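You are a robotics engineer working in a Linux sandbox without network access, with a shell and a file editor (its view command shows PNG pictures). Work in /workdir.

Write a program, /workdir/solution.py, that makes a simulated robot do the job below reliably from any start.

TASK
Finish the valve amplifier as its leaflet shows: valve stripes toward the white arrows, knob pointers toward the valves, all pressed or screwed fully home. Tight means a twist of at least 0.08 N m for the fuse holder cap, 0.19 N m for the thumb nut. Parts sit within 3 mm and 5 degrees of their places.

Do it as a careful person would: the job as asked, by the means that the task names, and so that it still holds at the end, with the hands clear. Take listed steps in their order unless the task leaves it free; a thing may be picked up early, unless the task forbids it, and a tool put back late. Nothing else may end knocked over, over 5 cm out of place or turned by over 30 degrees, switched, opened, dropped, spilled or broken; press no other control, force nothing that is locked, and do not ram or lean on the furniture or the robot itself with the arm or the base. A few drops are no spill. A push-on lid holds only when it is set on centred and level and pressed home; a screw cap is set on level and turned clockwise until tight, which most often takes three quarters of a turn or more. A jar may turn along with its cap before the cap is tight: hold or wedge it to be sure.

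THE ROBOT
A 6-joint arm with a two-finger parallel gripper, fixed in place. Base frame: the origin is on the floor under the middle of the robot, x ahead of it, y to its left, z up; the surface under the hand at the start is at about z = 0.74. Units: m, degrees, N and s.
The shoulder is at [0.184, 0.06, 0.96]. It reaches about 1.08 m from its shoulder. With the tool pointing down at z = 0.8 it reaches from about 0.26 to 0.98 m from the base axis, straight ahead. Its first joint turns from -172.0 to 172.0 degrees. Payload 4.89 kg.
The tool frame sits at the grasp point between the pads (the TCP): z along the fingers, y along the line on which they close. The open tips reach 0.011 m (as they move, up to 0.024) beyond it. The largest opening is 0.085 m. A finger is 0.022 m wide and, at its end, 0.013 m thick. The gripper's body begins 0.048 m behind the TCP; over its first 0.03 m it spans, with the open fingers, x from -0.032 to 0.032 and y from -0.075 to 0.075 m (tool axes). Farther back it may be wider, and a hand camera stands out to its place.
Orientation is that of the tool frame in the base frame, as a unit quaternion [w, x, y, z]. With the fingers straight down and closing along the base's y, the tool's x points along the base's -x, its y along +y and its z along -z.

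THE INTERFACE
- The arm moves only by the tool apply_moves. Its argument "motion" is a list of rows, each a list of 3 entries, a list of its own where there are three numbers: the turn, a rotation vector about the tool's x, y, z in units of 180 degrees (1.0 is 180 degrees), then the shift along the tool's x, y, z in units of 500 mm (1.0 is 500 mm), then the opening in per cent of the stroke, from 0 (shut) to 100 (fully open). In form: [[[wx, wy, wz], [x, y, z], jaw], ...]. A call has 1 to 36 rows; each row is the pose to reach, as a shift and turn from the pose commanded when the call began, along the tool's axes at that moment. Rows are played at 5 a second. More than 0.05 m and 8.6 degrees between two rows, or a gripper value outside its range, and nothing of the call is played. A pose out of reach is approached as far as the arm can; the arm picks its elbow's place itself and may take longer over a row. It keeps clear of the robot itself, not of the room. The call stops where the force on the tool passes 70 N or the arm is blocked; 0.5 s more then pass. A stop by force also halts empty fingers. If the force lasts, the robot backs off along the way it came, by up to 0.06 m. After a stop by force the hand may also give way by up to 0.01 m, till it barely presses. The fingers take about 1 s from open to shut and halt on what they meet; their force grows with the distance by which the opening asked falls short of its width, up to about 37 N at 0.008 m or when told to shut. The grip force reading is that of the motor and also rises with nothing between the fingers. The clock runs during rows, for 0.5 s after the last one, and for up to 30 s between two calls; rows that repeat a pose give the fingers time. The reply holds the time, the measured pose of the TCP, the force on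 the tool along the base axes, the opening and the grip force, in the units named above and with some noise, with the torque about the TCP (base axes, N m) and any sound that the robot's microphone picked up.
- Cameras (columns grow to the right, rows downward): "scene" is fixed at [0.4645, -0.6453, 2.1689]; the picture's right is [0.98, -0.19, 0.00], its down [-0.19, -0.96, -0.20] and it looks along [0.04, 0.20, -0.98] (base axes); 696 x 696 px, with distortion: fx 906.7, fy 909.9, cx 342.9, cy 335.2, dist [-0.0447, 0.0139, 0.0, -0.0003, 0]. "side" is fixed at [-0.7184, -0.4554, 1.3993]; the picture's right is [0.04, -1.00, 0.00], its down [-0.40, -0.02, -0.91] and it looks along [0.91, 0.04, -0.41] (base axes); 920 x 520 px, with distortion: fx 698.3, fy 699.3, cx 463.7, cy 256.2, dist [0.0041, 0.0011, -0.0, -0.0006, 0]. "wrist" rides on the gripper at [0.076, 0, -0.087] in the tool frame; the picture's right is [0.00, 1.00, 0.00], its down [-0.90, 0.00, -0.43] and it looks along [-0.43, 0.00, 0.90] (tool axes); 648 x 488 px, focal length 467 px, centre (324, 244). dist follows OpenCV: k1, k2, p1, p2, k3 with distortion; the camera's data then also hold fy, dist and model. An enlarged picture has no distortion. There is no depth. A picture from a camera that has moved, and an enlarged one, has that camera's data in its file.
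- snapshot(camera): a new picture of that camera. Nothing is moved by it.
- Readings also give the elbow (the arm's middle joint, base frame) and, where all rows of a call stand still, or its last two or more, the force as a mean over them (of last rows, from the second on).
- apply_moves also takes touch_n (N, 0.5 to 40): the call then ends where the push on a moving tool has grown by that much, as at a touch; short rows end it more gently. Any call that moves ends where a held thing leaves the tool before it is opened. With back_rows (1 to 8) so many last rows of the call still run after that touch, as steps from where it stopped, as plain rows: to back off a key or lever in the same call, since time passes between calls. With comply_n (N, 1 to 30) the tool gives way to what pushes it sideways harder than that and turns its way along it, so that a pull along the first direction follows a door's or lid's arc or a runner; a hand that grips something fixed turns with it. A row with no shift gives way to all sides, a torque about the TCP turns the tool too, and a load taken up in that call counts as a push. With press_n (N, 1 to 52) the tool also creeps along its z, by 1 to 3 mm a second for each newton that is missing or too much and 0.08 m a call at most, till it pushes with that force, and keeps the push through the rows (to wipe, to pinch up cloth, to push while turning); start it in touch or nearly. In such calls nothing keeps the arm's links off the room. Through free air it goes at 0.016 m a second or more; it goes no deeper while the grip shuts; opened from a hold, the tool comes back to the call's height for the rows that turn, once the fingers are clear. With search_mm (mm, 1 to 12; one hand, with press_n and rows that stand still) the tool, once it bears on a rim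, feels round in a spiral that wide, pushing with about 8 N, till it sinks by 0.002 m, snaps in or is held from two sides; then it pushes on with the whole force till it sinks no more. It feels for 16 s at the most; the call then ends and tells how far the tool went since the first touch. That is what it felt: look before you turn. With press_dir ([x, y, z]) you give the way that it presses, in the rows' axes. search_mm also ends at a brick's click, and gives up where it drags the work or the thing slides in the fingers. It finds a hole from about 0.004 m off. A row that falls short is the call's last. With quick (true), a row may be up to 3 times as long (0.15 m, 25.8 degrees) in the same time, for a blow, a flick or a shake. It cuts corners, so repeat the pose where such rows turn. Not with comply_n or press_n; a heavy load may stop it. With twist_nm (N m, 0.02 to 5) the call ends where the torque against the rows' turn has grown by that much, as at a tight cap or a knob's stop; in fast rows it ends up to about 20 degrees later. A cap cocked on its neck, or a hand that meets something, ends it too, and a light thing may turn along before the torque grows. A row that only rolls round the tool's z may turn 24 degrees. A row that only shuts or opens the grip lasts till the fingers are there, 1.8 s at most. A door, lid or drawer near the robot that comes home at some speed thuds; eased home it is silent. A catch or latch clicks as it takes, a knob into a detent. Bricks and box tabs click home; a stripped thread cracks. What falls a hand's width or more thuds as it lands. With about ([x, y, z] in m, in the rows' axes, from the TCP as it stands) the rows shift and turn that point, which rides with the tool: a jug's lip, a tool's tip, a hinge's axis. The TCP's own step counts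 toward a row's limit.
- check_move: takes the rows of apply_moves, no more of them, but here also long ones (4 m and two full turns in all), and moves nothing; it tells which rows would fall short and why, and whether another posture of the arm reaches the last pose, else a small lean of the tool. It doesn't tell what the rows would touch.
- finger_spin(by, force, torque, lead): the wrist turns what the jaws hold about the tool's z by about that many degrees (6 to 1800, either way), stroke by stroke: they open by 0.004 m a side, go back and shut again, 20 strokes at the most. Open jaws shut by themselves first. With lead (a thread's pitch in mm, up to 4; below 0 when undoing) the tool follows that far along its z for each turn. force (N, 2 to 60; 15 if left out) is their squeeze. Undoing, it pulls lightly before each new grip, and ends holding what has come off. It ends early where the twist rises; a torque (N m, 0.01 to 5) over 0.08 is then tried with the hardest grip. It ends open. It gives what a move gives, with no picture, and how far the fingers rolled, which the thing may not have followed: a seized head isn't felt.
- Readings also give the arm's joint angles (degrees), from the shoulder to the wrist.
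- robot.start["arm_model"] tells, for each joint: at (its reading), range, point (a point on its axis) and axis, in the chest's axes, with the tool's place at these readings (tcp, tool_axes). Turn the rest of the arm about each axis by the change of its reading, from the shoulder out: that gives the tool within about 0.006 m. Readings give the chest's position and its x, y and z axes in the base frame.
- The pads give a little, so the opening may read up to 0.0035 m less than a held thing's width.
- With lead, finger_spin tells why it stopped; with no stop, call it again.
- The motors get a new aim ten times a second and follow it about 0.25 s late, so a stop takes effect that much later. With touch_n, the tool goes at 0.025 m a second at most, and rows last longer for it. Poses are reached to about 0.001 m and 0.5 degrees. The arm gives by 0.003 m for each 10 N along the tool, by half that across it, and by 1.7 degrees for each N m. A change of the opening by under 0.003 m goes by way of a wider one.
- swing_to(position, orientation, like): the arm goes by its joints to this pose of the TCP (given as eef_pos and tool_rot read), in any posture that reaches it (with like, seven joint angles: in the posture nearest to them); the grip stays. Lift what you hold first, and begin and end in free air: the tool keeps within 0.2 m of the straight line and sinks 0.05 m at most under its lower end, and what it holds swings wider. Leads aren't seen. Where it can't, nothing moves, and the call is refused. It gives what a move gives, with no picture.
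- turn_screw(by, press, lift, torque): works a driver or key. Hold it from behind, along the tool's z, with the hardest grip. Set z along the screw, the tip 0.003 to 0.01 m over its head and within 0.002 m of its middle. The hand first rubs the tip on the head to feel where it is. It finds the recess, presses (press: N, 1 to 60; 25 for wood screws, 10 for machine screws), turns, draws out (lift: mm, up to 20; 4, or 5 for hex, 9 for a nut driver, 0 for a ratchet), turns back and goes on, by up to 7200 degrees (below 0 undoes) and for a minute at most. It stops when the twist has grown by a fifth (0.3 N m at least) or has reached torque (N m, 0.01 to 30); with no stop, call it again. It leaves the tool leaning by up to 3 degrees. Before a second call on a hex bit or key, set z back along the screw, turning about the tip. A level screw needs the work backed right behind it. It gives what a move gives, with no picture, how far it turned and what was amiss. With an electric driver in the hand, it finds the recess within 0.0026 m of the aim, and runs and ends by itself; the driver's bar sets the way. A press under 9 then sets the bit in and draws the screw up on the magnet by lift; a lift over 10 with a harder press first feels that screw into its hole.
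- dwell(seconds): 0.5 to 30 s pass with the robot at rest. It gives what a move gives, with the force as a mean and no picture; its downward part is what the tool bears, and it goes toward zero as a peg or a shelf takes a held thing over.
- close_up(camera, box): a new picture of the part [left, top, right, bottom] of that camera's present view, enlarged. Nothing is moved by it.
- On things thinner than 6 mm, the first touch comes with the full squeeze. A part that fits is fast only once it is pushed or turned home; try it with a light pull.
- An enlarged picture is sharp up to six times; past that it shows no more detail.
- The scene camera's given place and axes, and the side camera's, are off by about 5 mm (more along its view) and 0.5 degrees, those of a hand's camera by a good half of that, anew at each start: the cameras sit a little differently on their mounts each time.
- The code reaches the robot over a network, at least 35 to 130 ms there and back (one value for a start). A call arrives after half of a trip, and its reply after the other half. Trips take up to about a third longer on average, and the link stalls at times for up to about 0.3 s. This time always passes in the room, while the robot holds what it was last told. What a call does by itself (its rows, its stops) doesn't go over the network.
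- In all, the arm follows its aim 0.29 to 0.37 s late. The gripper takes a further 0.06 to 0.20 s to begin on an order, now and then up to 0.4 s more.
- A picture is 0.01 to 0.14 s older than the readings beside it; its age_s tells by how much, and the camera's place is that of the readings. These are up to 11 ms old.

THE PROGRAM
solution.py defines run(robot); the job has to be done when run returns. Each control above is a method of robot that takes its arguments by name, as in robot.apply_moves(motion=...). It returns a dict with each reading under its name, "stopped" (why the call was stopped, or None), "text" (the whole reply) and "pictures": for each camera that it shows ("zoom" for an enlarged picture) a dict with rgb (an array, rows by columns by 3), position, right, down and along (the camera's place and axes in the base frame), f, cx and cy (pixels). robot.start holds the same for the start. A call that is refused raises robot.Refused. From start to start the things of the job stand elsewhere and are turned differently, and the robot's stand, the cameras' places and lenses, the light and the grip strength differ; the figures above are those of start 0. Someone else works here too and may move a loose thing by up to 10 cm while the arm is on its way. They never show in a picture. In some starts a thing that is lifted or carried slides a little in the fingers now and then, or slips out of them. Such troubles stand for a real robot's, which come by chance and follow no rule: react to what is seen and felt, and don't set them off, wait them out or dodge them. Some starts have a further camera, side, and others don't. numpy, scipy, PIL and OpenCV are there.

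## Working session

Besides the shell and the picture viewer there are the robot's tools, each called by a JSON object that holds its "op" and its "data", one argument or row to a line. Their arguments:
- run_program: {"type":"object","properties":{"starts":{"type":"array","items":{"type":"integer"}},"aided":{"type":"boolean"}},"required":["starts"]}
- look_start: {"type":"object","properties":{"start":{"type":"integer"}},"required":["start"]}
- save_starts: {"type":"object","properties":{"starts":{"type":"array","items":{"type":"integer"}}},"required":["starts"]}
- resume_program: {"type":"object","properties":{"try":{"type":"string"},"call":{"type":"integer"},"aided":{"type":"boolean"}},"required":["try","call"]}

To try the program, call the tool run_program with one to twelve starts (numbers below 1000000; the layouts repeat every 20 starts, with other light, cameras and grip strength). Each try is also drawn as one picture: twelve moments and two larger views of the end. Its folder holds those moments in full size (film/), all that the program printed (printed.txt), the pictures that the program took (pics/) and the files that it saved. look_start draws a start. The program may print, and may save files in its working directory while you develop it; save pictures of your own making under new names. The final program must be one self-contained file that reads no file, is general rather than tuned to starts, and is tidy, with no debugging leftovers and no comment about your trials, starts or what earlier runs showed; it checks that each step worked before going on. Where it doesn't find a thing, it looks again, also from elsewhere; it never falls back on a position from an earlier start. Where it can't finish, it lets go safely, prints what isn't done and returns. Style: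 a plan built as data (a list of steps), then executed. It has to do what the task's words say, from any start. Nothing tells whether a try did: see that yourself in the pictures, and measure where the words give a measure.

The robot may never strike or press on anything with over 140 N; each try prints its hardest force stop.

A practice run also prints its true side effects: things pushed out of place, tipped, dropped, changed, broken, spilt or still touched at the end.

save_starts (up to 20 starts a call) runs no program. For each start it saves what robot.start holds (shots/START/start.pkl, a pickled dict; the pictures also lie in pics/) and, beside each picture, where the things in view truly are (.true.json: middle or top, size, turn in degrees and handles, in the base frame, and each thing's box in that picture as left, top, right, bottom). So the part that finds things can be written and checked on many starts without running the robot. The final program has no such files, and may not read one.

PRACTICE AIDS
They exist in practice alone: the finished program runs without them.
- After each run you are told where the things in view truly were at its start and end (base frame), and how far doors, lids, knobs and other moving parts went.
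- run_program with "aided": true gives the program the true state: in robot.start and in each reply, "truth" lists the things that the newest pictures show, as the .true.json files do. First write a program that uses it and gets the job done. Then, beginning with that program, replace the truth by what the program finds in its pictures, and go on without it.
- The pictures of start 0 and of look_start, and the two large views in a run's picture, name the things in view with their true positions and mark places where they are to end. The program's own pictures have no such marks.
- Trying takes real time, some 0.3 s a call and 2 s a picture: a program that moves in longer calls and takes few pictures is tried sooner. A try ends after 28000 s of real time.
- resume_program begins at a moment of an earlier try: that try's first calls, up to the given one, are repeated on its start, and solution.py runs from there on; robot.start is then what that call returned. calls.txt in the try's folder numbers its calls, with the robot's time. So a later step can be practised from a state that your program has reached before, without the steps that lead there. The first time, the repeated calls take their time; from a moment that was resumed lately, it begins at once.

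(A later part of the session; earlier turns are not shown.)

```bash
cd /workdir; cat src/a_base.py src/b_chassis.py
```

```text
"""Assembles the valve amplifier as its leaflet shows.

Lengths are in millimetres and angles in degrees. The chassis frame has its origin on the table
under the middle socket, x along the row of sockets (left to right) and y toward the back.
A heading is the direction in which the hand camera looks while the fingers point down.
"""
from functools import partial

import cv2
import numpy as np
from scipy import ndimage
from scipy.optimize import least_squares
from scipy.spatial.transform import Rotation

UP = np.array([0.0, 0.0, 1.0])
TABLE_GUESS = 740.0

DECK = 62.0
SOCKET_TOP = 76.0
SOCKETS = [(52.0 * k, 0.0) for k in range(-2, 3)]
SHAFTS = [(-130.0 + 52.0 * k, -57.0) for k in range(4)]
LAMP = (82.0, -57.0)
HOLDER = (135.0, -57.0)
POSTS = [(-150.0, 0.0), (150.0, 0.0)]
POST_SHOULDER = 186.0
POST_TOP = 203.0


class Trouble(Exception):
    """A step did not work."""


# ---------------------------------------------------------------- geometry

def wrap(angle):
    return (angle + 180.0) % 360.0 - 180.0


def rot_z(angle):
    c, s = np.cos(np.radians(angle)), np.sin(np.radians(angle))
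    return np.array([[c, -s, 0.0], [s, c, 0.0], [0.0, 0.0, 1.0]])


def direction(angle):
    return rot_z(angle)[:, 0]


def bearing(vector):
    return float(np.degrees(np.arctan2(vector[1], vector[0])))


def pointing_down(heading, lean=0.0):
    """Tool axes for a heading; a positive lean turns the camera toward looking straight down."""
    return rot_z(heading) @ np.diag([-1.0, 1.0, -1.0]) @ Rotation.from_euler('y', lean, degrees=True).as_matrix()


def at_height(point, z):
    return np.array([point[0], point[1], z], float)


def unit(vectors):
    return vectors / np.linalg.norm(vectors, axis=-1, keepdims=True)


def apart(a, b):
    return float(np.hypot(a[0] - b[0], a[1] - b[1]))


class Frame:
    """An upright frame: an origin and a turn about the vertical."""

    def __init__(self, origin, yaw):
        self.origin, self.yaw = np.array(origin, float), float(yaw)
        self.axes = rot_z(yaw)

    def world(self, x, y, z=0.0):
        return self.origin + np.stack(np.broadcast_arrays(x, y, z), -1) @ self.axes.T

    def local(self, points):
        return (np.asarray(points) - self.origin) @ self.axes


class View:
    """A picture with its camera. `mount` corrects the camera's given place (shift, then turn)."""

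    def __init__(self, picture, mount=np.zeros(6)):
        self.picture = picture
        self.rgb = np.ascontiguousarray(picture['rgb'])
        u, _, v = np.linalg.svd(np.array([picture['right'], picture['down'], picture['along']]).T)
        self.given_axes = u @ v
        self.given_place = 1000.0 * np.array(picture['position'])
        self.focal = np.array([picture['f'], picture.get('fy') or picture['f']])
        self.centre = np.array([picture['cx'], picture['cy']]) - 0.5
        self.dist = picture.get('dist')
        self.clear = np.ones(self.rgb.shape[:2], np.uint8)
        self.remount(mount)

    def remount(self, mount):
        self.mount = mount
        self.place = self.given_place + self.given_axes @ mount[:3]
        self.axes = self.given_axes @ Rotation.from_rotvec(mount[3:6], degrees=True).as_matrix()

    def pixels(self, points):
        local = (np.asarray(points) - self.place) @ self.axes
        flat = local[..., :2] / np.maximum(local[..., 2:], 1e-3)
        if self.dist is not None:
            k1, k2, p1, p2, k3 = self.dist
            x, y = flat[..., 0], flat[..., 1]
            r = np.minimum(x * x + y * y, 1.0)
            gain = 1 + r * (k1 + r * (k2 + r * k3))
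            flat = np.stack([x * gain + 2 * p1 * x * y + p2 * (r + 2 * x * x),
                             y * gain + p1 * (r + 2 * y * y) + 2 * p2 * x * y], -1)
        return flat * self.focal + self.centre

    def sees(self, points, margin=0.0):
        size = np.array(self.rgb.shape[1::-1]) - 1
        pixels = self.pixels(points)
        return ((pixels >= margin) & (pixels <= size - margin)).all(-1)

    def shows(self, points):
        """Whether points are in the picture and not known to be covered."""
        pixels = np.clip(np.rint(self.pixels(points)), 0, np.array(self.clear.shape[::-1]) - 1).astype(int)
        return self.sees(points) & (self.clear[pixels[..., 1], pixels[..., 0]] > 0)

    def grain(self, point):
        """Millimetres to a pixel at that point."""
        return float((np.asarray(point) - self.place) @ self.axes[:, 2] / self.focal[0])

    def colours(self, points, image=None):
        """The picture's values at points in space, in an array of the points' shape."""
        image = self.rgb if image is None else image
        pixels = self.pixels(points).astype(np.float32)
        flat = pixels.reshape(-1, pixels.shape[-2], 2)
        values = cv2.remap(image, flat[..., 0], flat[..., 1], cv2.INTER_LINEAR, borderMode=cv2.BORDER_REPLICATE)
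        return values.reshape(pixels.shape[:-1] + image.shape[2:]).astype(np.float32)

    def smoothed(self, point, blur):
        """The picture, blurred by that many millimetres at the point's distance."""
        sigma = max(blur / abs(self.grain(point)), 0.3)
        return cv2.GaussianBlur(self.rgb.astype(np.float32), (0, 0), sigma)


def grid(half_x, half_y, step):
    nx, ny = int(round(half_x / step)), int(round(half_y / step))
    return np.meshgrid(np.arange(-nx, nx + 1) * step, np.arange(-ny, ny + 1) * step)


def peak(scores):
    """The highest score of a map and its place (column, row) from the map's middle, between cells."""
    row, col = np.unravel_index(np.argmax(scores), scores.shape)
    place = np.array([col - (scores.shape[1] - 1) / 2, row - (scores.shape[0] - 1) / 2])
    for k, line, i in ((0, scores[row], col), (1, scores[:, col], row)):
        if 0 < i < len(line) - 1:
            place[k] += 0.5 * (line[i + 1] - line[i - 1]) / max(2 * line[i] - line[i - 1] - line[i + 1], 1e-9)
    return float(scores[row, col]), place


# ---------------------------------------------------------------- finding the chassis

PIN_HOLES = 8.67 * np.array([direction(22.5 + 45.0 * k) for k in range(8)])


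def deck_pattern(x, y):
    """The bare chassis from above."""
    image = np.empty(x.shape + (3,), np.float32)
    image[:] = (130, 135, 125)
    image[(abs(x) < 180) & (y > -89) & (y < 101)] = (55, 95, 110)
    image[(abs(x) < 170) & (y > -87) & (y < -35)] = (225, 215, 175)
    image[(y > 49) & (y < 101) & (((x > -150) & (x < -50)) | ((x > 45) & (x < 150)))] = (25, 25, 25)
    for sx, sy in SOCKETS:
        image[np.hypot(x - sx, y - sy) < 16] = (205, 205, 195)
    return cv2.GaussianBlur(image, (0, 0), 0.8)


def spot_chassis(view):
    """How well the chassis is matched anywhere on the table, and its rough frame."""
    step, level = 5.0, TABLE_GUESS + DECK + 5
    middle = view.place + view.axes[:, 2] * (level - view.place[2]) / view.axes[2, 2]
    image = view.smoothed(middle, 2.5)
    pattern = deck_pattern(*grid(190, 110, step))
    x, y = grid(750, 750, step)

    def match(yaw):
        frame = Frame(middle, yaw)
        points = frame.world(x, y)
        plan = view.colours(points, image)
        seen = view.sees(points)
        plan[~seen] = np.median(plan[seen], 0)
        plan += np.random.default_rng(0).normal(0, 3, plan.shape).astype(np.float32)
        score, place = peak(cv2.matchTemplate(plan, pattern, cv2.TM_CCOEFF_NORMED))
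        return score, yaw, frame.world(*(place * step), TABLE_GUESS - level)

    _, yaw, _ = max((match(yaw) for yaw in range(0, 360, 8)), key=lambda m: m[0])
    score, yaw, origin = max((match(yaw + turn) for turn in range(-5, 6)), key=lambda m: m[0])
    return score, Frame(origin, wrap(yaw))


def pin_holes(view, chassis, reach):
    """Pin holes of the empty sockets: their places on the chassis and in the picture."""
    step = 0.25
    x, y = grid(13, 13, step)
    pattern = np.ones(x.shape, np.float32)
    for hole in PIN_HOLES:
        pattern -= np.clip((1.4 - np.hypot(x - hole[0], y - hole[1])) / 0.5 + 0.5, 0, 1)
    ring = ((np.hypot(x, y) > 6.5) & (np.hypot(x, y) < 13)).astype(np.float32)
    wide_x, wide_y = grid(13 + reach, 13 + reach, step)
    near_x, near_y = grid(2.5, 2.5, step)
    near = np.hypot(near_x, near_y)
    places, pixels = [], []
    for sx, sy in SOCKETS:
        if not view.sees(chassis.world(sx + x[::104, ::104], sy + y[::104, ::104], SOCKET_TOP)).all():
            continue
        grey = view.colours(chassis.world(sx + wide_x, sy + wide_y, SOCKET_TOP)).mean(2)
        score, place = peak(np.nan_to_num(cv2.matchTemplate(grey, pattern, cv2.TM_CCOEFF_NORMED, mask=ring), posinf=0))
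        if score < 0.62:
            continue
        for hole in PIN_HOLES:
            spot = np.array([sx, sy]) + place * step + hole[:2]
            for _ in range(3):
                patch = view.colours(chassis.world(spot[0] + near_x, spot[1] + near_y, SOCKET_TOP)).mean(2)
                light, dark = np.median(patch[(near > 2.0) & (near < 2.5)]), patch[near < 0.8].min()
                weight = np.clip((light - patch) / max(light - dark, 1.0) - 0.3, 0, 0.4) * (near < 2.25) + 1e-9
                spot += np.array([(weight * near_x).sum(), (weight * near_y).sum()]) / weight.sum()
            places.append((sx + hole[0], sy + hole[1], SOCKET_TOP))
            pixels.append(view.pixels(chassis.world(*spot, SOCKET_TOP)))
    return np.reshape(places, (-1, 3)), np.reshape(pixels, (-1, 2))


def adjust(views, sightings, chassis):
    """The chassis frame and the camera's mount that fit all sightings, and the misfit in millimetres."""
    def misfit(values):
        frame, errors = Frame(values[6:9], values[9]), []
        for view, (places, pixels) in zip(views, sightings):
            view.remount(values[:6])
            errors.append(((view.pixels(frame.world(*places.T)) - pixels) * view.grain(chassis.origin)).ravel())
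        return np.concatenate(errors + [values[:3] * 0.05, values[3:6] * 0.5, [(values[8] - TABLE_GUESS) * 0.02]])

    fit = least_squares(misfit, np.r_[np.zeros(6), chassis.origin, chassis.yaw], x_scale='jac', loss='soft_l1', f_scale=0.3)
    error = float(np.sqrt(np.mean(misfit(fit.x) ** 2)))
    return Frame(fit.x[6:9], fit.x[9]), fit.x[:6], error
```

```bash
cd /workdir; cat src/c_parts.py
```

```text
# ---------------------------------------------------------------- finding the parts

class Kind:
    """A kind of round part.

    outline: (radius, height) of the rings that make its silhouette.
    rims: (radius, height, share) of further visible edges; share is the part of the ring that shows.
    tint: ranges of brightness, redness and yellowness.
    faint: the least strength that its edges have in a close look.
    """

    def __init__(self, name, radius, height, outline=(), rims=(), tint=None, faint=0.33):
        self.name, self.radius, self.height = name, radius, height
        self.outline, self.rims, self.tint, self.faint = outline, rims, tint, faint


KNOB_OUTLINE = ((11.9, 1.1), (11.6, 16.5), (10.3, 19.0))
RED_KNOB = Kind('red knob', 12.0, 19.0, KNOB_OUTLINE, tint=((-9, 9), (0.55, 9), (-0.25, 0.3)))
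BLACK_KNOB = Kind('black knob', 12.0, 19.0, KNOB_OUTLINE, tint=((-9, -0.55), (-0.15, 0.15), (-0.2, 0.1)))
JEWEL = Kind('lamp jewel', 10.0, 20.0, ((9.5, 4.2), (9.5, 12.2), (8.9, 14.5), (5.1, 19.0)), tint=((-9, 9), (-9, -0.6), (0.2, 9)))
CAP = Kind('fuse holder cap', 11.0, 29.0, ((10.8, 0.9), (10.75, 27.85), (9.4, 29.0)), tint=((-9, 9), (0.17, 0.58), (0.05, 0.5)))
NUT = Kind('thumb nut', 13.0, 15.0, ((12.65, 5.1), (12.65, 14.65)), ((3.25, 14.65, 1.0),), tint=((-9, 9), (0.0, 0.55), (0.52, 9)))
CAN = Kind('shield can', 19.0, 84.0, rims=((18.2, 84.0, 1.0), (8.0, 83.7, 1.0), (19.2, 83.0, 0.5)),
           tint=((-9, 9), (-0.15, 0.18), (-0.25, 0.15)), faint=0.21)
SHORT_VALVE = Kind('short valve', 15.0, 64.0, rims=((15.0, 1.7, 0.45), (14.95, 16.7, 0.5), (11.45, 25.2, 0.65)),
                   tint=((-9, 9), (0.5, 9), (-0.25, 0.3)))
TALL_VALVE = Kind('tall valve', 16.0, 86.0, rims=((16.0, 1.5, 0.45), (15.95, 20.4, 0.5), (11.45, 29.1, 0.7)),
                  tint=((-9, -0.55), (-0.15, 0.2), (-0.25, 0.1)))
RECTIFIER = Kind('rectifier valve', 21.0, 98.0, rims=((16.6, 1.7, 0.45), (16.55, 20.4, 0.5), (11.45, 29.1, 0.7)),
                 tint=((-0.5, 9), (0.08, 0.45), (0.12, 0.6)))
GUARD = Kind('valve guard', 27.0, 14.0)
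FUSE = Kind('fuse', 3.0, 32.0, ((3.1, 25.0), (3.0, 31.5)), ((2.6, 32.0, 1.0),))
BARE_FUSE = Kind('fuse', 3.0, 32.0, rims=((2.9, 0.0, 0.45), (2.9, -0.2, 0.45), (2.85, 6.25, 0.4), (2.85, 25.0, 0.4), (2.6, 31.8, 1.0)))


def tints(rgb, grey):
    """Log brightness, redness and yellowness of colours, against the table's grey."""
    logs = np.log((rgb + 6.0) / (grey + 6.0))
    return logs.mean(-1), logs[..., 0] - logs[..., 1], logs[..., 1] - logs[..., 2]


def table_grey(view):
    """The colour of the table: the commonest one that is neither dark nor vivid."""
    rgb = view.rgb[::4, ::4].reshape(-1, 3).astype(np.float32)
    high = rgb.max(1)
    rgb = rgb[(high >= 0.55 * np.percentile(high, 75)) & (high < 250)]
    hues = np.stack(tints(rgb, np.ones(3))[1:], 1)
    counts, reds, yellows = np.histogram2d(*hues.T, bins=30, range=((-0.25, 0.35), (-0.15, 0.45)))
    red, yellow = np.unravel_index(np.argmax(ndimage.gaussian_filter(counts, 1.0, mode='constant')), counts.shape)
    near = np.hypot(*(hues - [reds[red] + 0.01, yellows[yellow] + 0.01]).T) < 0.06
    return np.median(rgb[near], 0) if near.any() else np.full(3, 130.0, np.float32)


def likeness(rgb, grey, tint):
    """From 0 to 1, how well colours lie within a tint's ranges."""
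    result = 1.0
    for value, (low, high), soft in zip(tints(rgb, grey), tint, (0.25, 0.1, 0.1)):
        result = result * np.clip(np.minimum(value - low, high - value) / soft + 0.5, 0, 1)
    return result.astype(np.float32)


def ring_kernel(inner, outer, step, wave=None):
    x, y = grid(outer + step, outer + step, step)
    radius = np.hypot(x, y)
    kernel = np.clip(np.minimum(radius - inner, outer - radius) / step + 0.5, 0, 1)
    kernel /= kernel.sum()
    return (kernel if wave is None else kernel * wave(2 * np.arctan2(y, x))).astype(np.float32)


def round_edges(plan, radius, step):
    """For each cell of a plan view, how well edges follow a circle around it (up to 1)."""
    logs = np.log(plan + 6.0)
    dx, dy = (cv2.Sobel(logs, cv2.CV_32F, *axis) / (8 * step) for axis in ((1, 0), (0, 1)))
    xx, yy, xy = (dx * dx).mean(2), (dy * dy).mean(2), (dx * dy).mean(2)
    power = xx + yy + 0.015 ** 2
    return sum(cv2.filter2D(part / power, -1, ring_kernel(radius - 1.2, radius + 1.2, step, wave))
               for part, wave in ((xx - yy, np.cos), (2 * xy, np.sin)))


def evidence(view, kind, frame, x, y, step):
    """For each spot of a grid on the table, how much it looks as if the part stood there."""
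    image = view.smoothed(frame.origin, 0.5)
    grey = table_grey(view)
    match = likeness(image, grey, kind.tint)
    top = view.colours(frame.world(x, y, kind.height - 1), image)
    if kind is CAN:
        rings = [round_edges(top, radius, step) for radius in (18.5, 8.0)]
        plain = cv2.filter2D(view.colours(frame.world(x, y, kind.height), match), -1, ring_kernel(0, 17, step))
        return np.sqrt(np.clip(rings[0], 0, 1) * np.clip(rings[1], 0, 1)) * 1.6 * plain
    levels = [view.colours(frame.world(x, y, share * kind.height), match) for share in (0.25, 0.5, 0.85)]
    inside = cv2.filter2D(np.mean(levels, 0), -1, ring_kernel(-1, 0.8 * kind.radius, step))
    around = cv2.filter2D(levels[1], -1, ring_kernel(kind.radius + 4, kind.radius + 11, step))
    if kind is BLACK_KNOB:
        rim = cv2.filter2D(view.colours(frame.world(x, y, kind.height - 2), match), -1, ring_kernel(9.5, 12.0, step))
        neutral = cv2.filter2D(likeness(top, grey, CAN.tint), -1, ring_kernel(-1, 9, step))
        shape = np.clip(round_edges(top, 11.5, step) / 0.55, 0, 1)
        return (np.maximum(inside, 0.5 * (rim + shape)) - around) * neutral * (0.5 + 0.5 * shape)
    return inside - 1.3 * around


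def cover(view, corners):
    """Marks what lies behind a convex body as unseen."""
    ahead = (corners - view.place) @ view.axes[:, 2] > 20
    if ahead.sum() >= 3:
        pixels = np.clip(view.pixels(corners[ahead]), -3e4, 3e4).astype(np.int32)
        cv2.fillConvexPoly(view.clear, cv2.convexHull(pixels), 0)


def box_corners(low, high):
    return np.array(np.meshgrid(*zip(low, high))).reshape(3, -1).T


def candidates(views, kind, frame, half_x, half_y):
    """Likely places of a part around the frame's origin, the best first, as (score, place)."""
    step = 1.0 if kind in (CAN, BLACK_KNOB) else 2.0
    x, y = grid(half_x, half_y, step)
    middle = frame.world(x, y, 0.9 * kind.height)
    total, weight = 0.0, 0.0
    for view in views:
        seen = cv2.filter2D(view.shows(middle).astype(np.float32), -1, ring_kernel(-1, kind.radius, step)) ** 3
        total, weight = total + seen * evidence(view, kind, frame, x, y, step), weight + seen
    score = total / (weight + 0.12)
    rows, cols = np.nonzero((score == ndimage.maximum_filter(score, int(24 / step) + 1)) & (score > 0.3))
    return sorted(((float(score[r, c]), frame.world(x[r, c], y[r, c])) for r, c in zip(rows, cols)), key=lambda c: -c[0])


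def ring_points(base, axes, radius, height, angles):
    angles = np.radians(angles)
    return base + np.stack(np.broadcast_arrays(radius * np.cos(angles), radius * np.sin(angles), height), -1) @ axes.T


def contour(view, kind, base, axes):
    """Points along the edges that the part shows to the camera, and a second point a little farther along each."""
    points, onward = [], []
    if kind.outline:
        cloud = np.vstack([ring_points(base, axes, r, z, np.arange(0, 360, 7.5)) for r, z in kind.outline])
        loop = cloud[cv2.convexHull(view.pixels(cloud).astype(np.float32), returnPoints=False)[:, 0]]
        loop = np.vstack([loop, loop[:1]])
        run = np.r_[0, np.cumsum(np.linalg.norm(np.diff(view.pixels(loop), axis=0), axis=1))]
        for shift, store in ((0.0, points), (0.003, onward)):
            marks = (np.arange(80) / 80 + shift) * run[-1]
            store.append(np.stack([np.interp(marks, run, loop[:, k]) for k in range(3)], -1))
    facing = bearing((view.place - base) @ axes)
    for radius, height, share in kind.rims:
        angles = facing + np.linspace(-180, 180, int(50 * share), endpoint=False) * share
        points.append(ring_points(base, axes, radius, height, angles))
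        onward.append(ring_points(base, axes, radius, height, angles + 1))
    return np.vstack(points), np.vstack(onward)


def edge_fit(view, points, onward, ways, reach, doubt=(0.0, 0.0)):
    """Shifts a set of edge points along two ways until they lie on the picture's edges.

    Gives the strength of the edges (0 to 1) and the shift. `reach` is the farthest shift, one for both
    ways or one for each; `doubt` is the strength that each millimetre along a way has to gain.
    """
    along = view.pixels(onward) - view.pixels(points)
    normals = (along[:, ::-1] * [1, -1] / np.linalg.norm(along, axis=1, keepdims=True)).astype(np.float32)
    shown = view.shows(points)
    if shown.mean() < 0.3:
        return 0.0, np.zeros(3)
    points, normals = points[shown], normals[shown]
    grain = view.grain(points.mean(0))

    def search(start, span, step, blur):
        image = np.log(view.smoothed(points.mean(0), max(blur, 0.6 * grain)) + 10.0)
        cells = np.stack(grid(*np.broadcast_to(span, 2), step), -1)
        shifts = start + cells.reshape(-1, 2)
        pixels = view.pixels(points + (shifts @ ways[:2])[:, None]).astype(np.float32)
        gap = normals * np.float32(max(1.5 * blur / grain, 1.0))
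        near, far = (cv2.remap(image, *np.moveaxis(pixels + side * gap, -1, 0), cv2.INTER_LINEAR,
                               borderMode=cv2.BORDER_REPLICATE) for side in (-1, 1))
        contrast = np.sqrt(((near - far) ** 2).mean(-1))
        score, place = peak(((contrast / (contrast + 0.2)).mean(1) - abs(shifts) @ doubt).reshape(cells.shape[:2]))
        return score, start + step * place

    starts = (search(np.zeros(2), reach, 0.5, 0.45)[1], np.zeros(2))
    score, shift = max((search(start, np.minimum(reach, 0.8), 0.1, 0.2) for start in starts), key=lambda found: found[0])
    return score + abs(shift) @ doubt, shift @ ways[:2]


def pinpoint(view, kind, base, reach=4.0):
    """The exact place of a part that stands near `base`, and the strength of its edges."""
    score, shift = edge_fit(view, *contour(view, kind, base, np.eye(3)), np.eye(3), reach)
    return score, base + shift


def match_plan(view, image, pattern, half_x, half_y, around, reach, height, turns, step):
    """Searches a flat pattern at a height, near a frame. Gives the score and the pattern's frame."""
    template = cv2.GaussianBlur(pattern(*grid(half_x, half_y, step)).astype(np.float32), (0, 0), 0.7)
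    image = cv2.GaussianBlur(image, (0, 0), 0.4 * step / view.grain(around.origin))
    x, y = grid(half_x + reach, half_y + reach, step)
    best = (-1.0, around)
    for turn in turns:
        frame = Frame(around.origin, around.yaw + turn)
        points = frame.world(x, y, height)
        plan, shown = view.colours(points, image), view.shows(points)
        if shown.any():
            plan[~shown] = np.median(plan[shown])
            plan += np.random.default_rng(0).normal(0, 0.04, plan.shape).astype(np.float32)
            score, place = peak(cv2.matchTemplate(plan, template, cv2.TM_CCOEFF_NORMED))
            best = max(best, (score, Frame(frame.world(*(place * step)), frame.yaw)), key=lambda m: m[0])
    return best


def fit_frame(view, frame, points, onward, reach=5.0):
    """Moves and turns a frame a little until each half of its edges lies on the picture's edges."""
    shown = view.shows(frame.world(*points.T))
    points, onward = points[shown], onward[shown]
    if len(points) < 20 or np.ptp(points[:, 0]) < 30:
        return 0.0, frame
    left = points[:, 0] < points[:, 0].mean()
    for span in (reach, 1.0):
        ends, shifts, scores = [], [], []
        for half in (left, ~left):
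            score, shift = edge_fit(view, frame.world(*points[half].T), frame.world(*onward[half].T), frame.axes.T, span)
            ends.append(points[half, 0].mean())
            shifts.append(shift @ frame.axes)
            scores.append(score)
        slope = (shifts[1][1] - shifts[0][1]) / (ends[1] - ends[0])
        along = np.average([shifts[0][0], shifts[1][0]], weights=np.square(scores) + 1e-6)
        frame = Frame(frame.world(along, shifts[0][1] - slope * ends[0]), frame.yaw + np.degrees(slope))
    return min(scores), frame


def line_points(*segments):
    """Edge points along straight segments, each with a point a little farther along."""
    points, onward = [], []
    for start, end in np.array(segments, float):
        count = max(int(np.linalg.norm(end - start) / 4), 2)
        marks = start + (np.arange(count)[:, None] + 0.5) / count * (end - start)
        points.append(marks)
        onward.append(marks + 0.01 * (end - start))
    return np.vstack(points), np.vstack(onward)


RACK_TOP = 20.0
RACK_SPAN = (-183.0, 142.0)
RACK_SEATS = (-112.0, -56.0, 0.0, 56.0, 112.0)
RACK_FUSE = -164.0


RACK_TINT = ((-1.1, 0.1), (-0.12, 0.12), (-0.25, -0.05))
RACK_EDGES = line_points(*[((RACK_SPAN[0], y, RACK_TOP), (RACK_SPAN[1], y, RACK_TOP)) for y in (-30, 30)],
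                         *[((x, -30, RACK_TOP), (x, 30, RACK_TOP)) for x in RACK_SPAN for _ in range(3)])


def rack_pattern(x, y):
    image = np.where((x > RACK_SPAN[0]) & (x < RACK_SPAN[1]) & (abs(y) < 30), 1.0, 0.0)
    for seat in RACK_SEATS:
        image[np.hypot(x - seat, y) < 20] = 0.35
    return image


def find_rack(view, around):
    """The rack's frame: its origin is under the middle valve, its x points away from the fuse."""
    image = likeness(view.smoothed(around.origin, 1.0), table_grey(view), RACK_TINT)
    score, frame = match_plan(view, image, rack_pattern, 200, 42, around, 200, RACK_TOP, range(-45, 46, 3), 4.0)
    score, frame = match_plan(view, image, rack_pattern, 200, 42, frame, 8, RACK_TOP, np.arange(-2, 2.1, 0.5), 2.0)
    return score, fit_frame(view, frame, *RACK_EDGES)[1]


def valve_kind(views, base):
    """Tells a valve by the colour of its base."""
    samples = []
    for view in views:
        facing = bearing(view.place - base) + np.arange(-50, 51, 10)
        points = np.stack([ring_points(base, np.eye(3), 15.0, z, facing) for z in (5, 9, 13)])
        if view.shows(points).all():
            samples.append([np.median(value) for value in tints(view.colours(points), table_grey(view))])
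    if not samples:
        return None
    _, red, yellow = np.mean(samples, 0)
    return SHORT_VALVE if red > 0.4 else RECTIFIER if red + yellow > 0.17 else TALL_VALVE


def ridge(values, gap):
    """By how much each column stands out from those `gap` to either side, in most rows."""
    sides = np.maximum(np.roll(values, gap, 1), np.roll(values, -gap, 1))
    return ndimage.gaussian_filter1d(np.median(values - sides, 0), gap / 4, mode='wrap')


def mark_angle(profile, values, gap):
    """The strength and the middle, in degrees, of the light mark that a profile shows."""
    top = int(np.argmax(profile))
    near = np.arange(-gap, gap + 1)
    light = np.median(values[:, (top + near) % 360], 0)
    light = light - np.linspace(light[0], light[-1], len(light))
    weight = np.clip(light / max(light.max(), 1e-6) - 0.25, 0, 0.5) + 1e-9
    return float(profile[top]), top + float(weight @ near / weight.sum())


def stripe(view, kind, base, axes=np.eye(3)):
    """The strength and the direction, in the given axes, of the white stripe on a valve's base."""
    angles = np.arange(360.0)
    points = np.stack([ring_points(base, axes, kind.rims[0][0] + 0.2, z, angles) for z in np.linspace(4, 15, 9)])
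    values = np.log(view.colours(points, view.smoothed(base, 0.2)).min(-1) + 15.0)
    facing = abs(wrap(angles - bearing((view.place - base) @ axes))) < 73
    return mark_angle(ridge(values, 11) * (facing & view.shows(points).all(0)), values, 11)


def pointer(view, base, axes=np.eye(3)):
    """The strength and the direction, in the given axes, of the white line on a knob."""
    image = view.smoothed(base, 0.15)
    points = np.stack([ring_points(base, axes, r, 19.1, np.arange(360.0)) for r in np.linspace(5.5, 9.5, 9)])
    values = np.log(view.colours(points, image).min(-1) + 15.0)
    strength, angle = mark_angle(ridge(values, 18), values, 18)
    across, along = np.meshgrid(np.linspace(-2.2, 2.2, 45), np.linspace(3.5, 9.3, 15))
    strip = base + np.stack([along, across, np.full_like(along, 19.1)], -1) @ (axes @ rot_z(angle)).T
    light = view.colours(strip, image).min(-1)
    light -= np.linspace(light[:, :4].mean(1), light[:, -4:].mean(1), 45, axis=1)
    weight = np.clip(light / np.maximum(light.max(1, keepdims=True), 1.0) - 0.3, 0, 0.4) + 1e-9
    slope = np.polyfit(along[:, 0], (weight * across).sum(1) / weight.sum(1), 1)[0]
    return strength, angle + float(np.clip(np.degrees(slope), -6, 6))


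GUARD_TOP = 14.0
GUARD_SLOTS = np.arange(-120.0, 121.0, 16.0)
GUARD_EDGES = line_points(*[((x + side, -15, GUARD_TOP), (x + side, 15, GUARD_TOP)) for x in GUARD_SLOTS for side in (-3, 3)],
                          *[((x - 2.5, y, GUARD_TOP), (x + 2.5, y, GUARD_TOP)) for x in GUARD_SLOTS for y in (-17, 17)],
                          *[((-165, y, GUARD_TOP), (165, y, GUARD_TOP)) for y in (-27, 27)])


def guard_pattern(x, y):
    image = np.where((abs(x) < 168) & (abs(y) < 27), 0.35, 0.0)
    image[(abs(x) < 124) & (abs(abs(x) % 16 - 8) < 3) & (abs(y) < 17)] = -0.9
    image[np.hypot(abs(x) - 150, y) < 3.8] = -0.9
    return image


def find_guard(view, around, reach, turns):
    image = np.log(view.rgb.mean(2, dtype=np.float32) + 10.0)
    _, frame = match_plan(view, image, guard_pattern, 180, 38, around, reach, GUARD_TOP, turns, 2.0)
    score, frame = match_plan(view, image, guard_pattern, 180, 38, frame, 20, GUARD_TOP, np.arange(-2, 2.1, 0.5), 1.0)
    return score, fit_frame(view, frame, *GUARD_EDGES)[1]


LEAFLET_LEAN = 30.0


def leaflet_points(x, s):
    """Points of the leaflet in its own frame; s runs up the sheet."""
    return np.stack(np.broadcast_arrays(x, s * np.sin(np.radians(LEAFLET_LEAN)), s * np.cos(np.radians(LEAFLET_LEAN))), -1)


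def find_leaflet(views, chassis):
    """The frame of the leaflet's lower edge, from its white margin and its two large dark pictures."""
    x, s = (a.ravel() for a in np.meshgrid(np.arange(-224.0, 225.0, 14.0), np.r_[-18.0, -4.0, np.arange(4.0, 100.0, 13.0)]))
    shade = np.where((abs(x) < 210) & (s > 0), 1.0, 0.3)
    shade[(x > 68) & (x < 192) & (s > 12) & (s < 76)] = -0.6
    shade[(abs(x + 20) < 45) & (s > 18) & (s < 76)] = -0.6
    sheet = leaflet_points(x, np.maximum(s, 0)) + np.minimum(s, 0)[:, None] * [0, 1, 0]
    images = [np.log(view.smoothed(chassis.world(0, 250), 5.0).mean(2) + 10.0) for view in views]

    def best(around, reach_x, reach_y, step, turns):
        found = []
        for turn in turns:
            origins = around.world(*(a.ravel() for a in grid(reach_x, reach_y, step)))
            points = origins[:, None] + sheet @ rot_z(around.yaw + turn).T
            total = 0.0
            for view, image in zip(views, images):
                shown = view.shows(points)
                count = shown.sum(1, keepdims=True) + 1e-6
                a, b = ((v - (v * shown).sum(1, keepdims=True) / count) * shown for v in (view.colours(points, image), shade))
                total = total + (a * b).sum(1) / np.sqrt((a * a).sum(1) * (b * b).sum(1) + 1.0) * np.sqrt(count[:, 0] / len(x))
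            found.append((total.max(), Frame(origins[np.argmax(total)], around.yaw + turn)))
        return max(found, key=lambda f: f[0])

    _, frame = best(Frame(chassis.world(0, 280), chassis.yaw), 240, 135, 15.0, range(-36, 37, 4))
    return best(frame, 15, 15, 3.0, range(-4, 5))


ARROW_EDGES = [((x + side * 5.1, -33.1, DECK), (x, -20.8, DECK)) for x, _ in SOCKETS for side in (-1, 1)]
PANEL_EDGES = line_points(*[((-168, y, DECK), (168, y, DECK)) for y in (-87.15, -34.95)],
                          *[((x, -86, DECK), (x, -36, DECK)) for x in (-170.1, 170.1) for _ in range(2)], *ARROW_EDGES * 2)
```

```bash
cd /workdir; cat src/d_room.py src/d_stray.py
```

```text
# ---------------------------------------------------------------- room for the hand

CAMERA_PLACE = np.array([76.2, 0.0, -86.7])
CAMERA_LEAN = 25.45


def tip_length(width):
    """How far the finger tips reach beyond the TCP at an opening."""
    return np.sqrt(57.15 ** 2 - (width / 2 - 4.9) ** 2) - 32.5


def hand_slabs(width, opening):
    """The hand as boxes: least x, greatest x, half of y, and the underside's height over the TCP."""
    tip = tip_length(width)
    return np.array([(-11, 11, opening / 2 + 13, -tip), (-13, 13, opening / 2 + 22, 24 - tip),
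                     (-14, 14, opening / 2 + 31, 36 - tip), (-8, 8, min(opening / 2 + 38, 77), 35 - tip),
                     (-18, 18, 75, 34), (-30, 30, 32, 52), (-37, 37, 30, 82), (-55, -30, 22, 82), (30, 100, 17, 78)])


def hand_cloud(width, opening):
    """Points on the hand's surface, in the tool's axes."""
    points = []
    for low, high, half, under in hand_slabs(width, opening):
        spans = ((low, high), (-half, half), (-60 if under < 50 else -142, -under))
        x, y, z = np.meshgrid(*(np.linspace(a, b, int((b - a) / 5) + 2) for a, b in spans))
        points.append(np.stack([x, y, z], -1)[(x == low) | (x == high) | (abs(y) == half) | (z == -under)])
    return np.vstack(points)


def underside(points):
    """The lowest of the points that lie above each other."""
    points = points[np.argsort(points[:, 2])]
    return points[np.unique(np.rint(points[:, :2] / 2) @ [1000, 1], return_index=True)[1]]


def clearance(columns, tcp, heading, width, opening):
    """The least gap between the hand and upright columns (x, y, radius, top) on its way down to the TCP's place."""
    columns = columns[np.hypot(*(columns[:, :2] - tcp[:2]).T) < 150]
    if not len(columns):
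        return 50.0
    x, y = ((columns[:, :2] - tcp[:2]) @ pointing_down(heading)[:2, :2]).T
    low, high, half, under = hand_slabs(width, opening).T[:, :, None]
    dx, dy = np.maximum(low - x, x - high), abs(y) - half
    aside = np.hypot(np.maximum(dx, 0), np.maximum(dy, 0)) + np.minimum(np.maximum(dx, dy), 0) - columns[:, 2]
    return float(np.maximum(aside, tcp[2] + under - columns[:, 3]).min())


def in_sight(columns, tcp, heading, target):
    """Whether the hand camera has a free line to the target."""
    line = np.linspace(tcp + pointing_down(heading) @ CAMERA_PLACE, target, 30)[:, None]
    columns = columns[np.hypot(*(columns[:, :2] - tcp[:2]).T) < 100]
    return not ((np.linalg.norm(line[..., :2] - columns[:, :2], axis=2) < columns[:, 2] + 10) & (line[..., 2] < columns[:, 3])).any()


def block(frame, left, right, front, back, top):
    """A box as many thin columns."""
    x, y = (a.ravel() for a in np.meshgrid(np.linspace(left, right, int((right - left) / 6) + 2),
                                           np.linspace(front, back, int((back - front) / 6) + 2)))
    points = frame.world(x, y, top)
    return np.c_[points[:, :2], np.zeros(len(x)), points[:, 2]]


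def part_columns(kind, base):
    tiers = {SHORT_VALVE: ((15, 58), (10, 64)), TALL_VALVE: ((16, 80), (10, 86)),
             RECTIFIER: ((21, 66), (17, 78), (14, 98))}.get(kind, ((kind.radius + 0.5, kind.height),))
    return np.array([(base[0], base[1], radius, base[2] + top) for radius, top in tiers])


def chassis_columns(chassis):
    fixtures = ([(*xy, 16, SOCKET_TOP) for xy in SOCKETS] + [(*xy, 6, 76) for xy in SHAFTS + [LAMP]]
                + [(*xy, 6, POST_SHOULDER) for xy in POSTS] + [(*xy, 3, POST_TOP) for xy in POSTS]
                + [(*HOLDER, 10, 81), (-8, 69, 16, 107)] + [(128, y, 6, 62) for y in (-92, -98, -104)])
    x, y, radius, top = np.array(fixtures, float).T
    tops = chassis.world(x, y, top)
    return np.vstack([np.c_[tops[:, :2], radius, tops[:, 2]], block(chassis, -180, 180, -89, 101, DECK),
                      block(chassis, -152, -48, 47, 103, 112), block(chassis, 38, 157, 47, 103, 112)])


def leaflet_columns(leaflet):
    points = leaflet.world(*leaflet_points(*(a.ravel() for a in np.meshgrid(np.arange(-210, 211, 10), np.arange(5, 300, 10)))).T)
    return np.c_[points[:, :2], np.full(len(points), 5.0), points[:, 2]]


# ---------------------------------------------------------------- finding a part that has fallen

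class Relief:
    """The heights of upright columns (x, y, radius, top) as a map around a place on the table."""

    STEP, CELLS = 2.0, 800

    def __init__(self, middle, columns):
        self.corner = middle[:2] - self.STEP * self.CELLS / 2
        heights = np.full((self.CELLS, self.CELLS), middle[2], np.float32)
        for column in columns[np.argsort(columns[:, 3])]:
            cv2.circle(heights, self.cell(column).tolist(), int(round(column[2] / self.STEP)), column[3], -1)
        self.maps = {0: cv2.morphologyEx(heights, cv2.MORPH_CLOSE, np.ones((5, 5), np.uint8))}

    def cell(self, points):
        return np.clip(np.rint((points[..., :2] - self.corner) / self.STEP), 0, self.CELLS - 1).astype(int)

    def top(self, points, radius=0):
        """The greatest height within that distance of each point, or the least for a radius below zero."""
        if radius not in self.maps:
            disc = cv2.getStructuringElement(cv2.MORPH_ELLIPSE, (2 * int(abs(radius) / self.STEP) + 1,) * 2)
            self.maps[radius] = (cv2.dilate if radius > 0 else cv2.erode)(self.maps[0], disc)
        cell = self.cell(points)
        return self.maps[radius][cell[..., 1], cell[..., 0]]

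    def lift(self, points, radius):
        """How far a set of points has to rise to be above everything within that distance."""
        return (self.top(points, radius) - points[..., 2]).max(-1)

    def hides(self, points, eye):
        ray = (eye - points) / (eye[2] - points[..., 2:])
        return np.any([self.top(points + rise * ray) > points[..., 2] + rise for rise in np.geomspace(6, 150, 14)], 0)

    def shade(self, view, middle):
        """Marks what is hidden around a point as unseen."""
        rows, cols = np.indices(view.clear.shape)[:, ::4, ::4]
        rays = np.dstack([(np.dstack([cols, rows]) - view.centre) / view.focal, np.ones(rows.shape)]) @ view.axes.T
        hidden = self.hides(view.place + rays * (middle[2] - view.place[2]) / np.minimum(rays[..., 2:], -0.1), view.place)
        view.clear &= cv2.resize((~hidden).astype(np.uint8), view.clear.shape[::-1])


def painted_over(view, bodies):
    """A copy of a view in which convex bodies are replaced by their surroundings."""
    copy = View(view.picture, view.mount)
    for corners in bodies:
        cover(copy, corners)
    copy.rgb = cv2.inpaint(view.rgb, 1 - copy.clear, 2, cv2.INPAINT_TELEA)
    return copy


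def new_spots(pairs, kind, relief, area):
    """Places at which pairs of old and new views show something new in the part's colour, the likeliest first."""
    size = min(kind.radius, 16.0)
    points = area.world(*grid(520, 290, 2.0))
    points[..., 2] = relief.top(points) + min(size, 0.7 * kind.height)
    total, weight = 0.0, 0.0
    for old, new in pairs:
        seen = new.shows(points) & old.sees(points)
        seen[seen] = ~relief.hides(points[seen], new.place)
        before, now = (view.colours(points, cv2.GaussianBlur(view.rgb, (0, 0), 1.2)) for view in (old, new))
        light, red, yellow = tints(now, before)
        change = np.clip(np.sqrt(light ** 2 + 4 * red ** 2 + 4 * yellow ** 2) / 0.25 - 0.5, 0, 1)
        total, weight = total + seen * change * likeness(now, table_grey(old), kind.tint), weight + seen
    score = cv2.GaussianBlur((total / (weight + 0.7)).astype(np.float32), (0, 0), 7.5 if kind is CAN else 0.25 * size)
    peaks = (score == ndimage.maximum_filter(score, 25)) & (score > 0.08)
    return points[peaks][np.argsort(-score[peaks])]


class Shape:
    """A round part as edges that can be sought in any attitude.

    profile: (radius, height) from bottom to top; bands: further rings that show on its side.
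    tinted: heights at which it has its colour; waist: the range of heights at which it can be gripped.
    Each edge point has the normals of two faces. A crease shows where either face does, a smooth point
    only on the silhouette.
    """

    def __init__(self, profile, bands, tinted, waist, fair=0.3):
        profile = np.array(profile, float)
        steps = np.diff(profile, axis=0)
        faces = steps[:, ::-1] * [1, -1] / np.linalg.norm(steps, axis=1, keepdims=True)
        rings = [(ring, (1, 0), (1, 0), False) for ring in bands]
        for ring, before, after in zip(profile, np.vstack([faces[:1], faces]), np.vstack([faces, faces[-1:]])):
            smooth = 0.85 < before @ after < 0.9999
            rings.append((ring, (before + after) / 2 if smooth else before, after, smooth))
        pieces, angles = [], np.arange(9.0, 360.0, 18.0)
        for ring, first, second, smooth in rings:
            points, onward, first, second = (ring_points(0.0, np.eye(3), *pair, angles + turn)
                                             for pair, turn in ((ring, 0), (ring, 1), (first, 0), (second, 0)))
            pieces.append((points, onward - points, np.stack([first, second], 1), [smooth] * len(points)))
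        for low, high, face in zip(profile, profile[1:], faces):
            for side in (-1, 1) if face[0] > 0.5 else ():
                points, onward = line_points(np.array([(0, *low), (0, *high)]) * [1, side, 1])
                normals = np.tile([0, side * face[0], face[1]], (len(points), 2, 1))
                pieces.append((points, onward - points, normals, [True] * len(points)))
        self.points, self.tangents, self.normals, self.smooth = (np.concatenate(piece) for piece in zip(*pieces))
        self.tinted, self.waist = np.array(tinted, float), np.arange(*waist)
        self.height, self.fair = profile[:, 1].max(), fair

    def toward(self, view, bases, axes):
        """For each pose: its frame spun to face the camera, as rows, and how well each edge point shows."""
        sight = unit(view.place - bases)
        side = unit(np.cross(axes, sight))
        frames = np.stack([np.cross(side, axes), side, axes], 1)
        first, second = np.einsum('nij,nj->ni', frames, sight) @ self.normals.transpose(1, 2, 0)
        return frames, np.clip(np.where(self.smooth, 1.5 - 7 * abs(first), 6 * np.maximum(first, second)), 0, 1)


KNOB_SHAPE = Shape(((3.4, 0), (11.8, 0), (11.6, 17), (10.6, 19), (10.3, 19)), (), (5, 10, 14), (2, 17))
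SHAPES = {
    RED_KNOB: KNOB_SHAPE, BLACK_KNOB: KNOB_SHAPE,
    JEWEL: Shape(((7, 0), (9.6, 0), (9.5, 12), (8.8, 15), (7, 17.6), (4, 19.4), (0.5, 20)), [(9.6, 4)], (10, 13, 16), (1, 13)),
    CAP: Shape(((7.2, 0), (10.8, 0), (10.8, 28), (9.7, 29), (9.4, 29)), (), (7, 14, 22), (2, 28)),
    NUT: Shape(((3.25, 0), (7, 0), (7, 5), (12.65, 5), (12.65, 14.8), (3.25, 14.8)), (), (7, 10, 13), (5, 16)),
    CAN: Shape(((18, 0), (19, 0), (19, 84), (8, 84)), (), (), (10, 75)),
    SHORT_VALVE: Shape(((9, 1), (15, 1), (15, 17), (13.8, 17), (13.8, 55), (12, 60), (8, 63), (0.5, 64)),
                       ((11.45, 25.2), (11.45, 46)), (5, 9, 13), (30, 55)),
    TALL_VALVE: Shape(((9, 1), (16, 1), (16, 20.5), (15.5, 20.5), (15.5, 77), (13.5, 82), (9, 85), (0.5, 86)),
                      ((11.45, 29.1), (11.45, 68)), (5, 10, 15), (35, 75)),
    RECTIFIER: Shape(((9, 1), (16.6, 1), (16.6, 20.5), (15, 20.5), (21, 50), (21, 62), (14, 80), (14, 90), (12, 94.5),
                      (8, 97), (0.5, 98)), ((11.45, 29.1), (11.45, 80)), (5, 10, 15), (50, 63))}


def edge_map(view, middle, blur):
    """For each pixel the direction of its edge, as the cosine and sine of twice the angle, and whether it is seen."""
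    logs = np.log(view.smoothed(middle, blur) + 10.0)
    dx, dy = (cv2.Sobel(logs, cv2.CV_32F, *axis, scale=blur / view.grain(middle) / 8) for axis in ((1, 0), (0, 1)))
    xx, yy, xy = (dx * dx).mean(2), (dy * dy).mean(2), (dx * dy).mean(2)
    power = xx + yy + 0.04 ** 2
    return np.dstack([(xx - yy) / power, 2 * xy / power, np.ones_like(power)]) * view.clear[..., None]


def rate_poses(shape, views, edge_maps, tint_maps, relief, middles, axes):
    """How well the pictures bear out each pose: up to 1 for its edges, less for a wrong colour or a place inside things."""
    bases = middles - axes * shape.height / 2
    gain, count, wrong = 0.0, 0.0, 0.0
    for view, edges, tint in zip(views, edge_maps, tint_maps):
        frames, shown = shape.toward(view, bases, axes)
        local = (middles.mean(0) - view.place) @ view.axes
        flatten = view.axes[:, :2] - np.outer(view.axes[:, 2], local[:2] / local[2])
        dx, dy = np.moveaxis(shape.tangents @ (frames @ flatten), -1, 0)
        points = bases[:, None] + shape.points @ frames
        cos, sin, seen = np.moveaxis(view.colours(points, edges), -1, 0)
        gain += (shown * (cos * (dy * dy - dx * dx) - 2 * sin * dx * dy) / (dx * dx + dy * dy + 1e-12)).sum(1)
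        count += (shown * (0.2 + 0.6 * seen)).sum(1) + 0.1 * len(shape.points)
        if len(shape.tinted):
            wrong += view.colours(bases[:, None] + shape.tinted[:, None] * axes[:, None], tint).mean(1)
    sunk = np.clip(relief.top(points, -4) - points[..., 2] - 1, 0, 3).mean(1)
    return gain / count - 0.3 * wrong / len(views) - 0.3 * sunk


def fit_pose(views, kind, around, relief, grey):
    """The pose of a part that lies at a place in any attitude: its score, its base and its axis."""
    shape, rng, count = SHAPES[kind], np.random.default_rng(0), 10000
    tint_maps = [(1 - likeness(view.smoothed(around, 1.0), grey, kind.tint)) * view.clear for view in views]
    axes = unit(rng.normal(size=(count, 3)) * rng.choice([(1, 1, 1), (1, 1, 0.1), (0.1, 0.1, 1)], count, p=(0.45, 0.45, 0.1)))
    heights = rng.uniform(0, shape.height, (count, 1))
    if len(shape.tinted):
        heights[::2] = shape.tinted.mean()
    middles = around + rng.normal(0, 6, (count, 3)) + axes * (shape.height / 2 - heights)
    for blur, keep, rounds in ((2.5, 40, 5), (1.2, 12, 8), (0.5, 3, 12)):
        rate = partial(rate_poses, shape, views, [edge_map(view, around, blur) for view in views], tint_maps, relief)
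        best = []
        for i in np.argsort(-rate(middles, axes))[:1500]:
            gaps = np.linalg.norm(middles[best] - middles[i], axis=1) + shape.height * np.linalg.norm(axes[best] - axes[i], axis=1) / 2
            if len(best) < keep and (gaps > 2 * blur).all():
                best.append(i)
        middles, axes = np.tile(middles[best], (2, 1)), np.vstack([axes[best], -axes[best]])
        for k in range(rounds):
            shifts, turns = np.linspace(0, 2 * blur * 0.82 ** k, 24)[:, None, None] * rng.normal(size=(2, 24, len(axes), 3))
            tried, turned = (middles + shifts).reshape(-1, 3), unit(axes + turns / (0.4 * max(shape.height, 24))).reshape(-1, 3)
            scores = rate(tried, turned).reshape(24, -1)
            picks = scores.argmax(0) * len(axes) + np.arange(len(axes))
            middles, axes, scores = tried[picks], turned[picks], scores.max(0)
    i = np.argmax(scores)
    return scores[i], middles[i] - axes[i] * shape.height / 2, axes[i]
```

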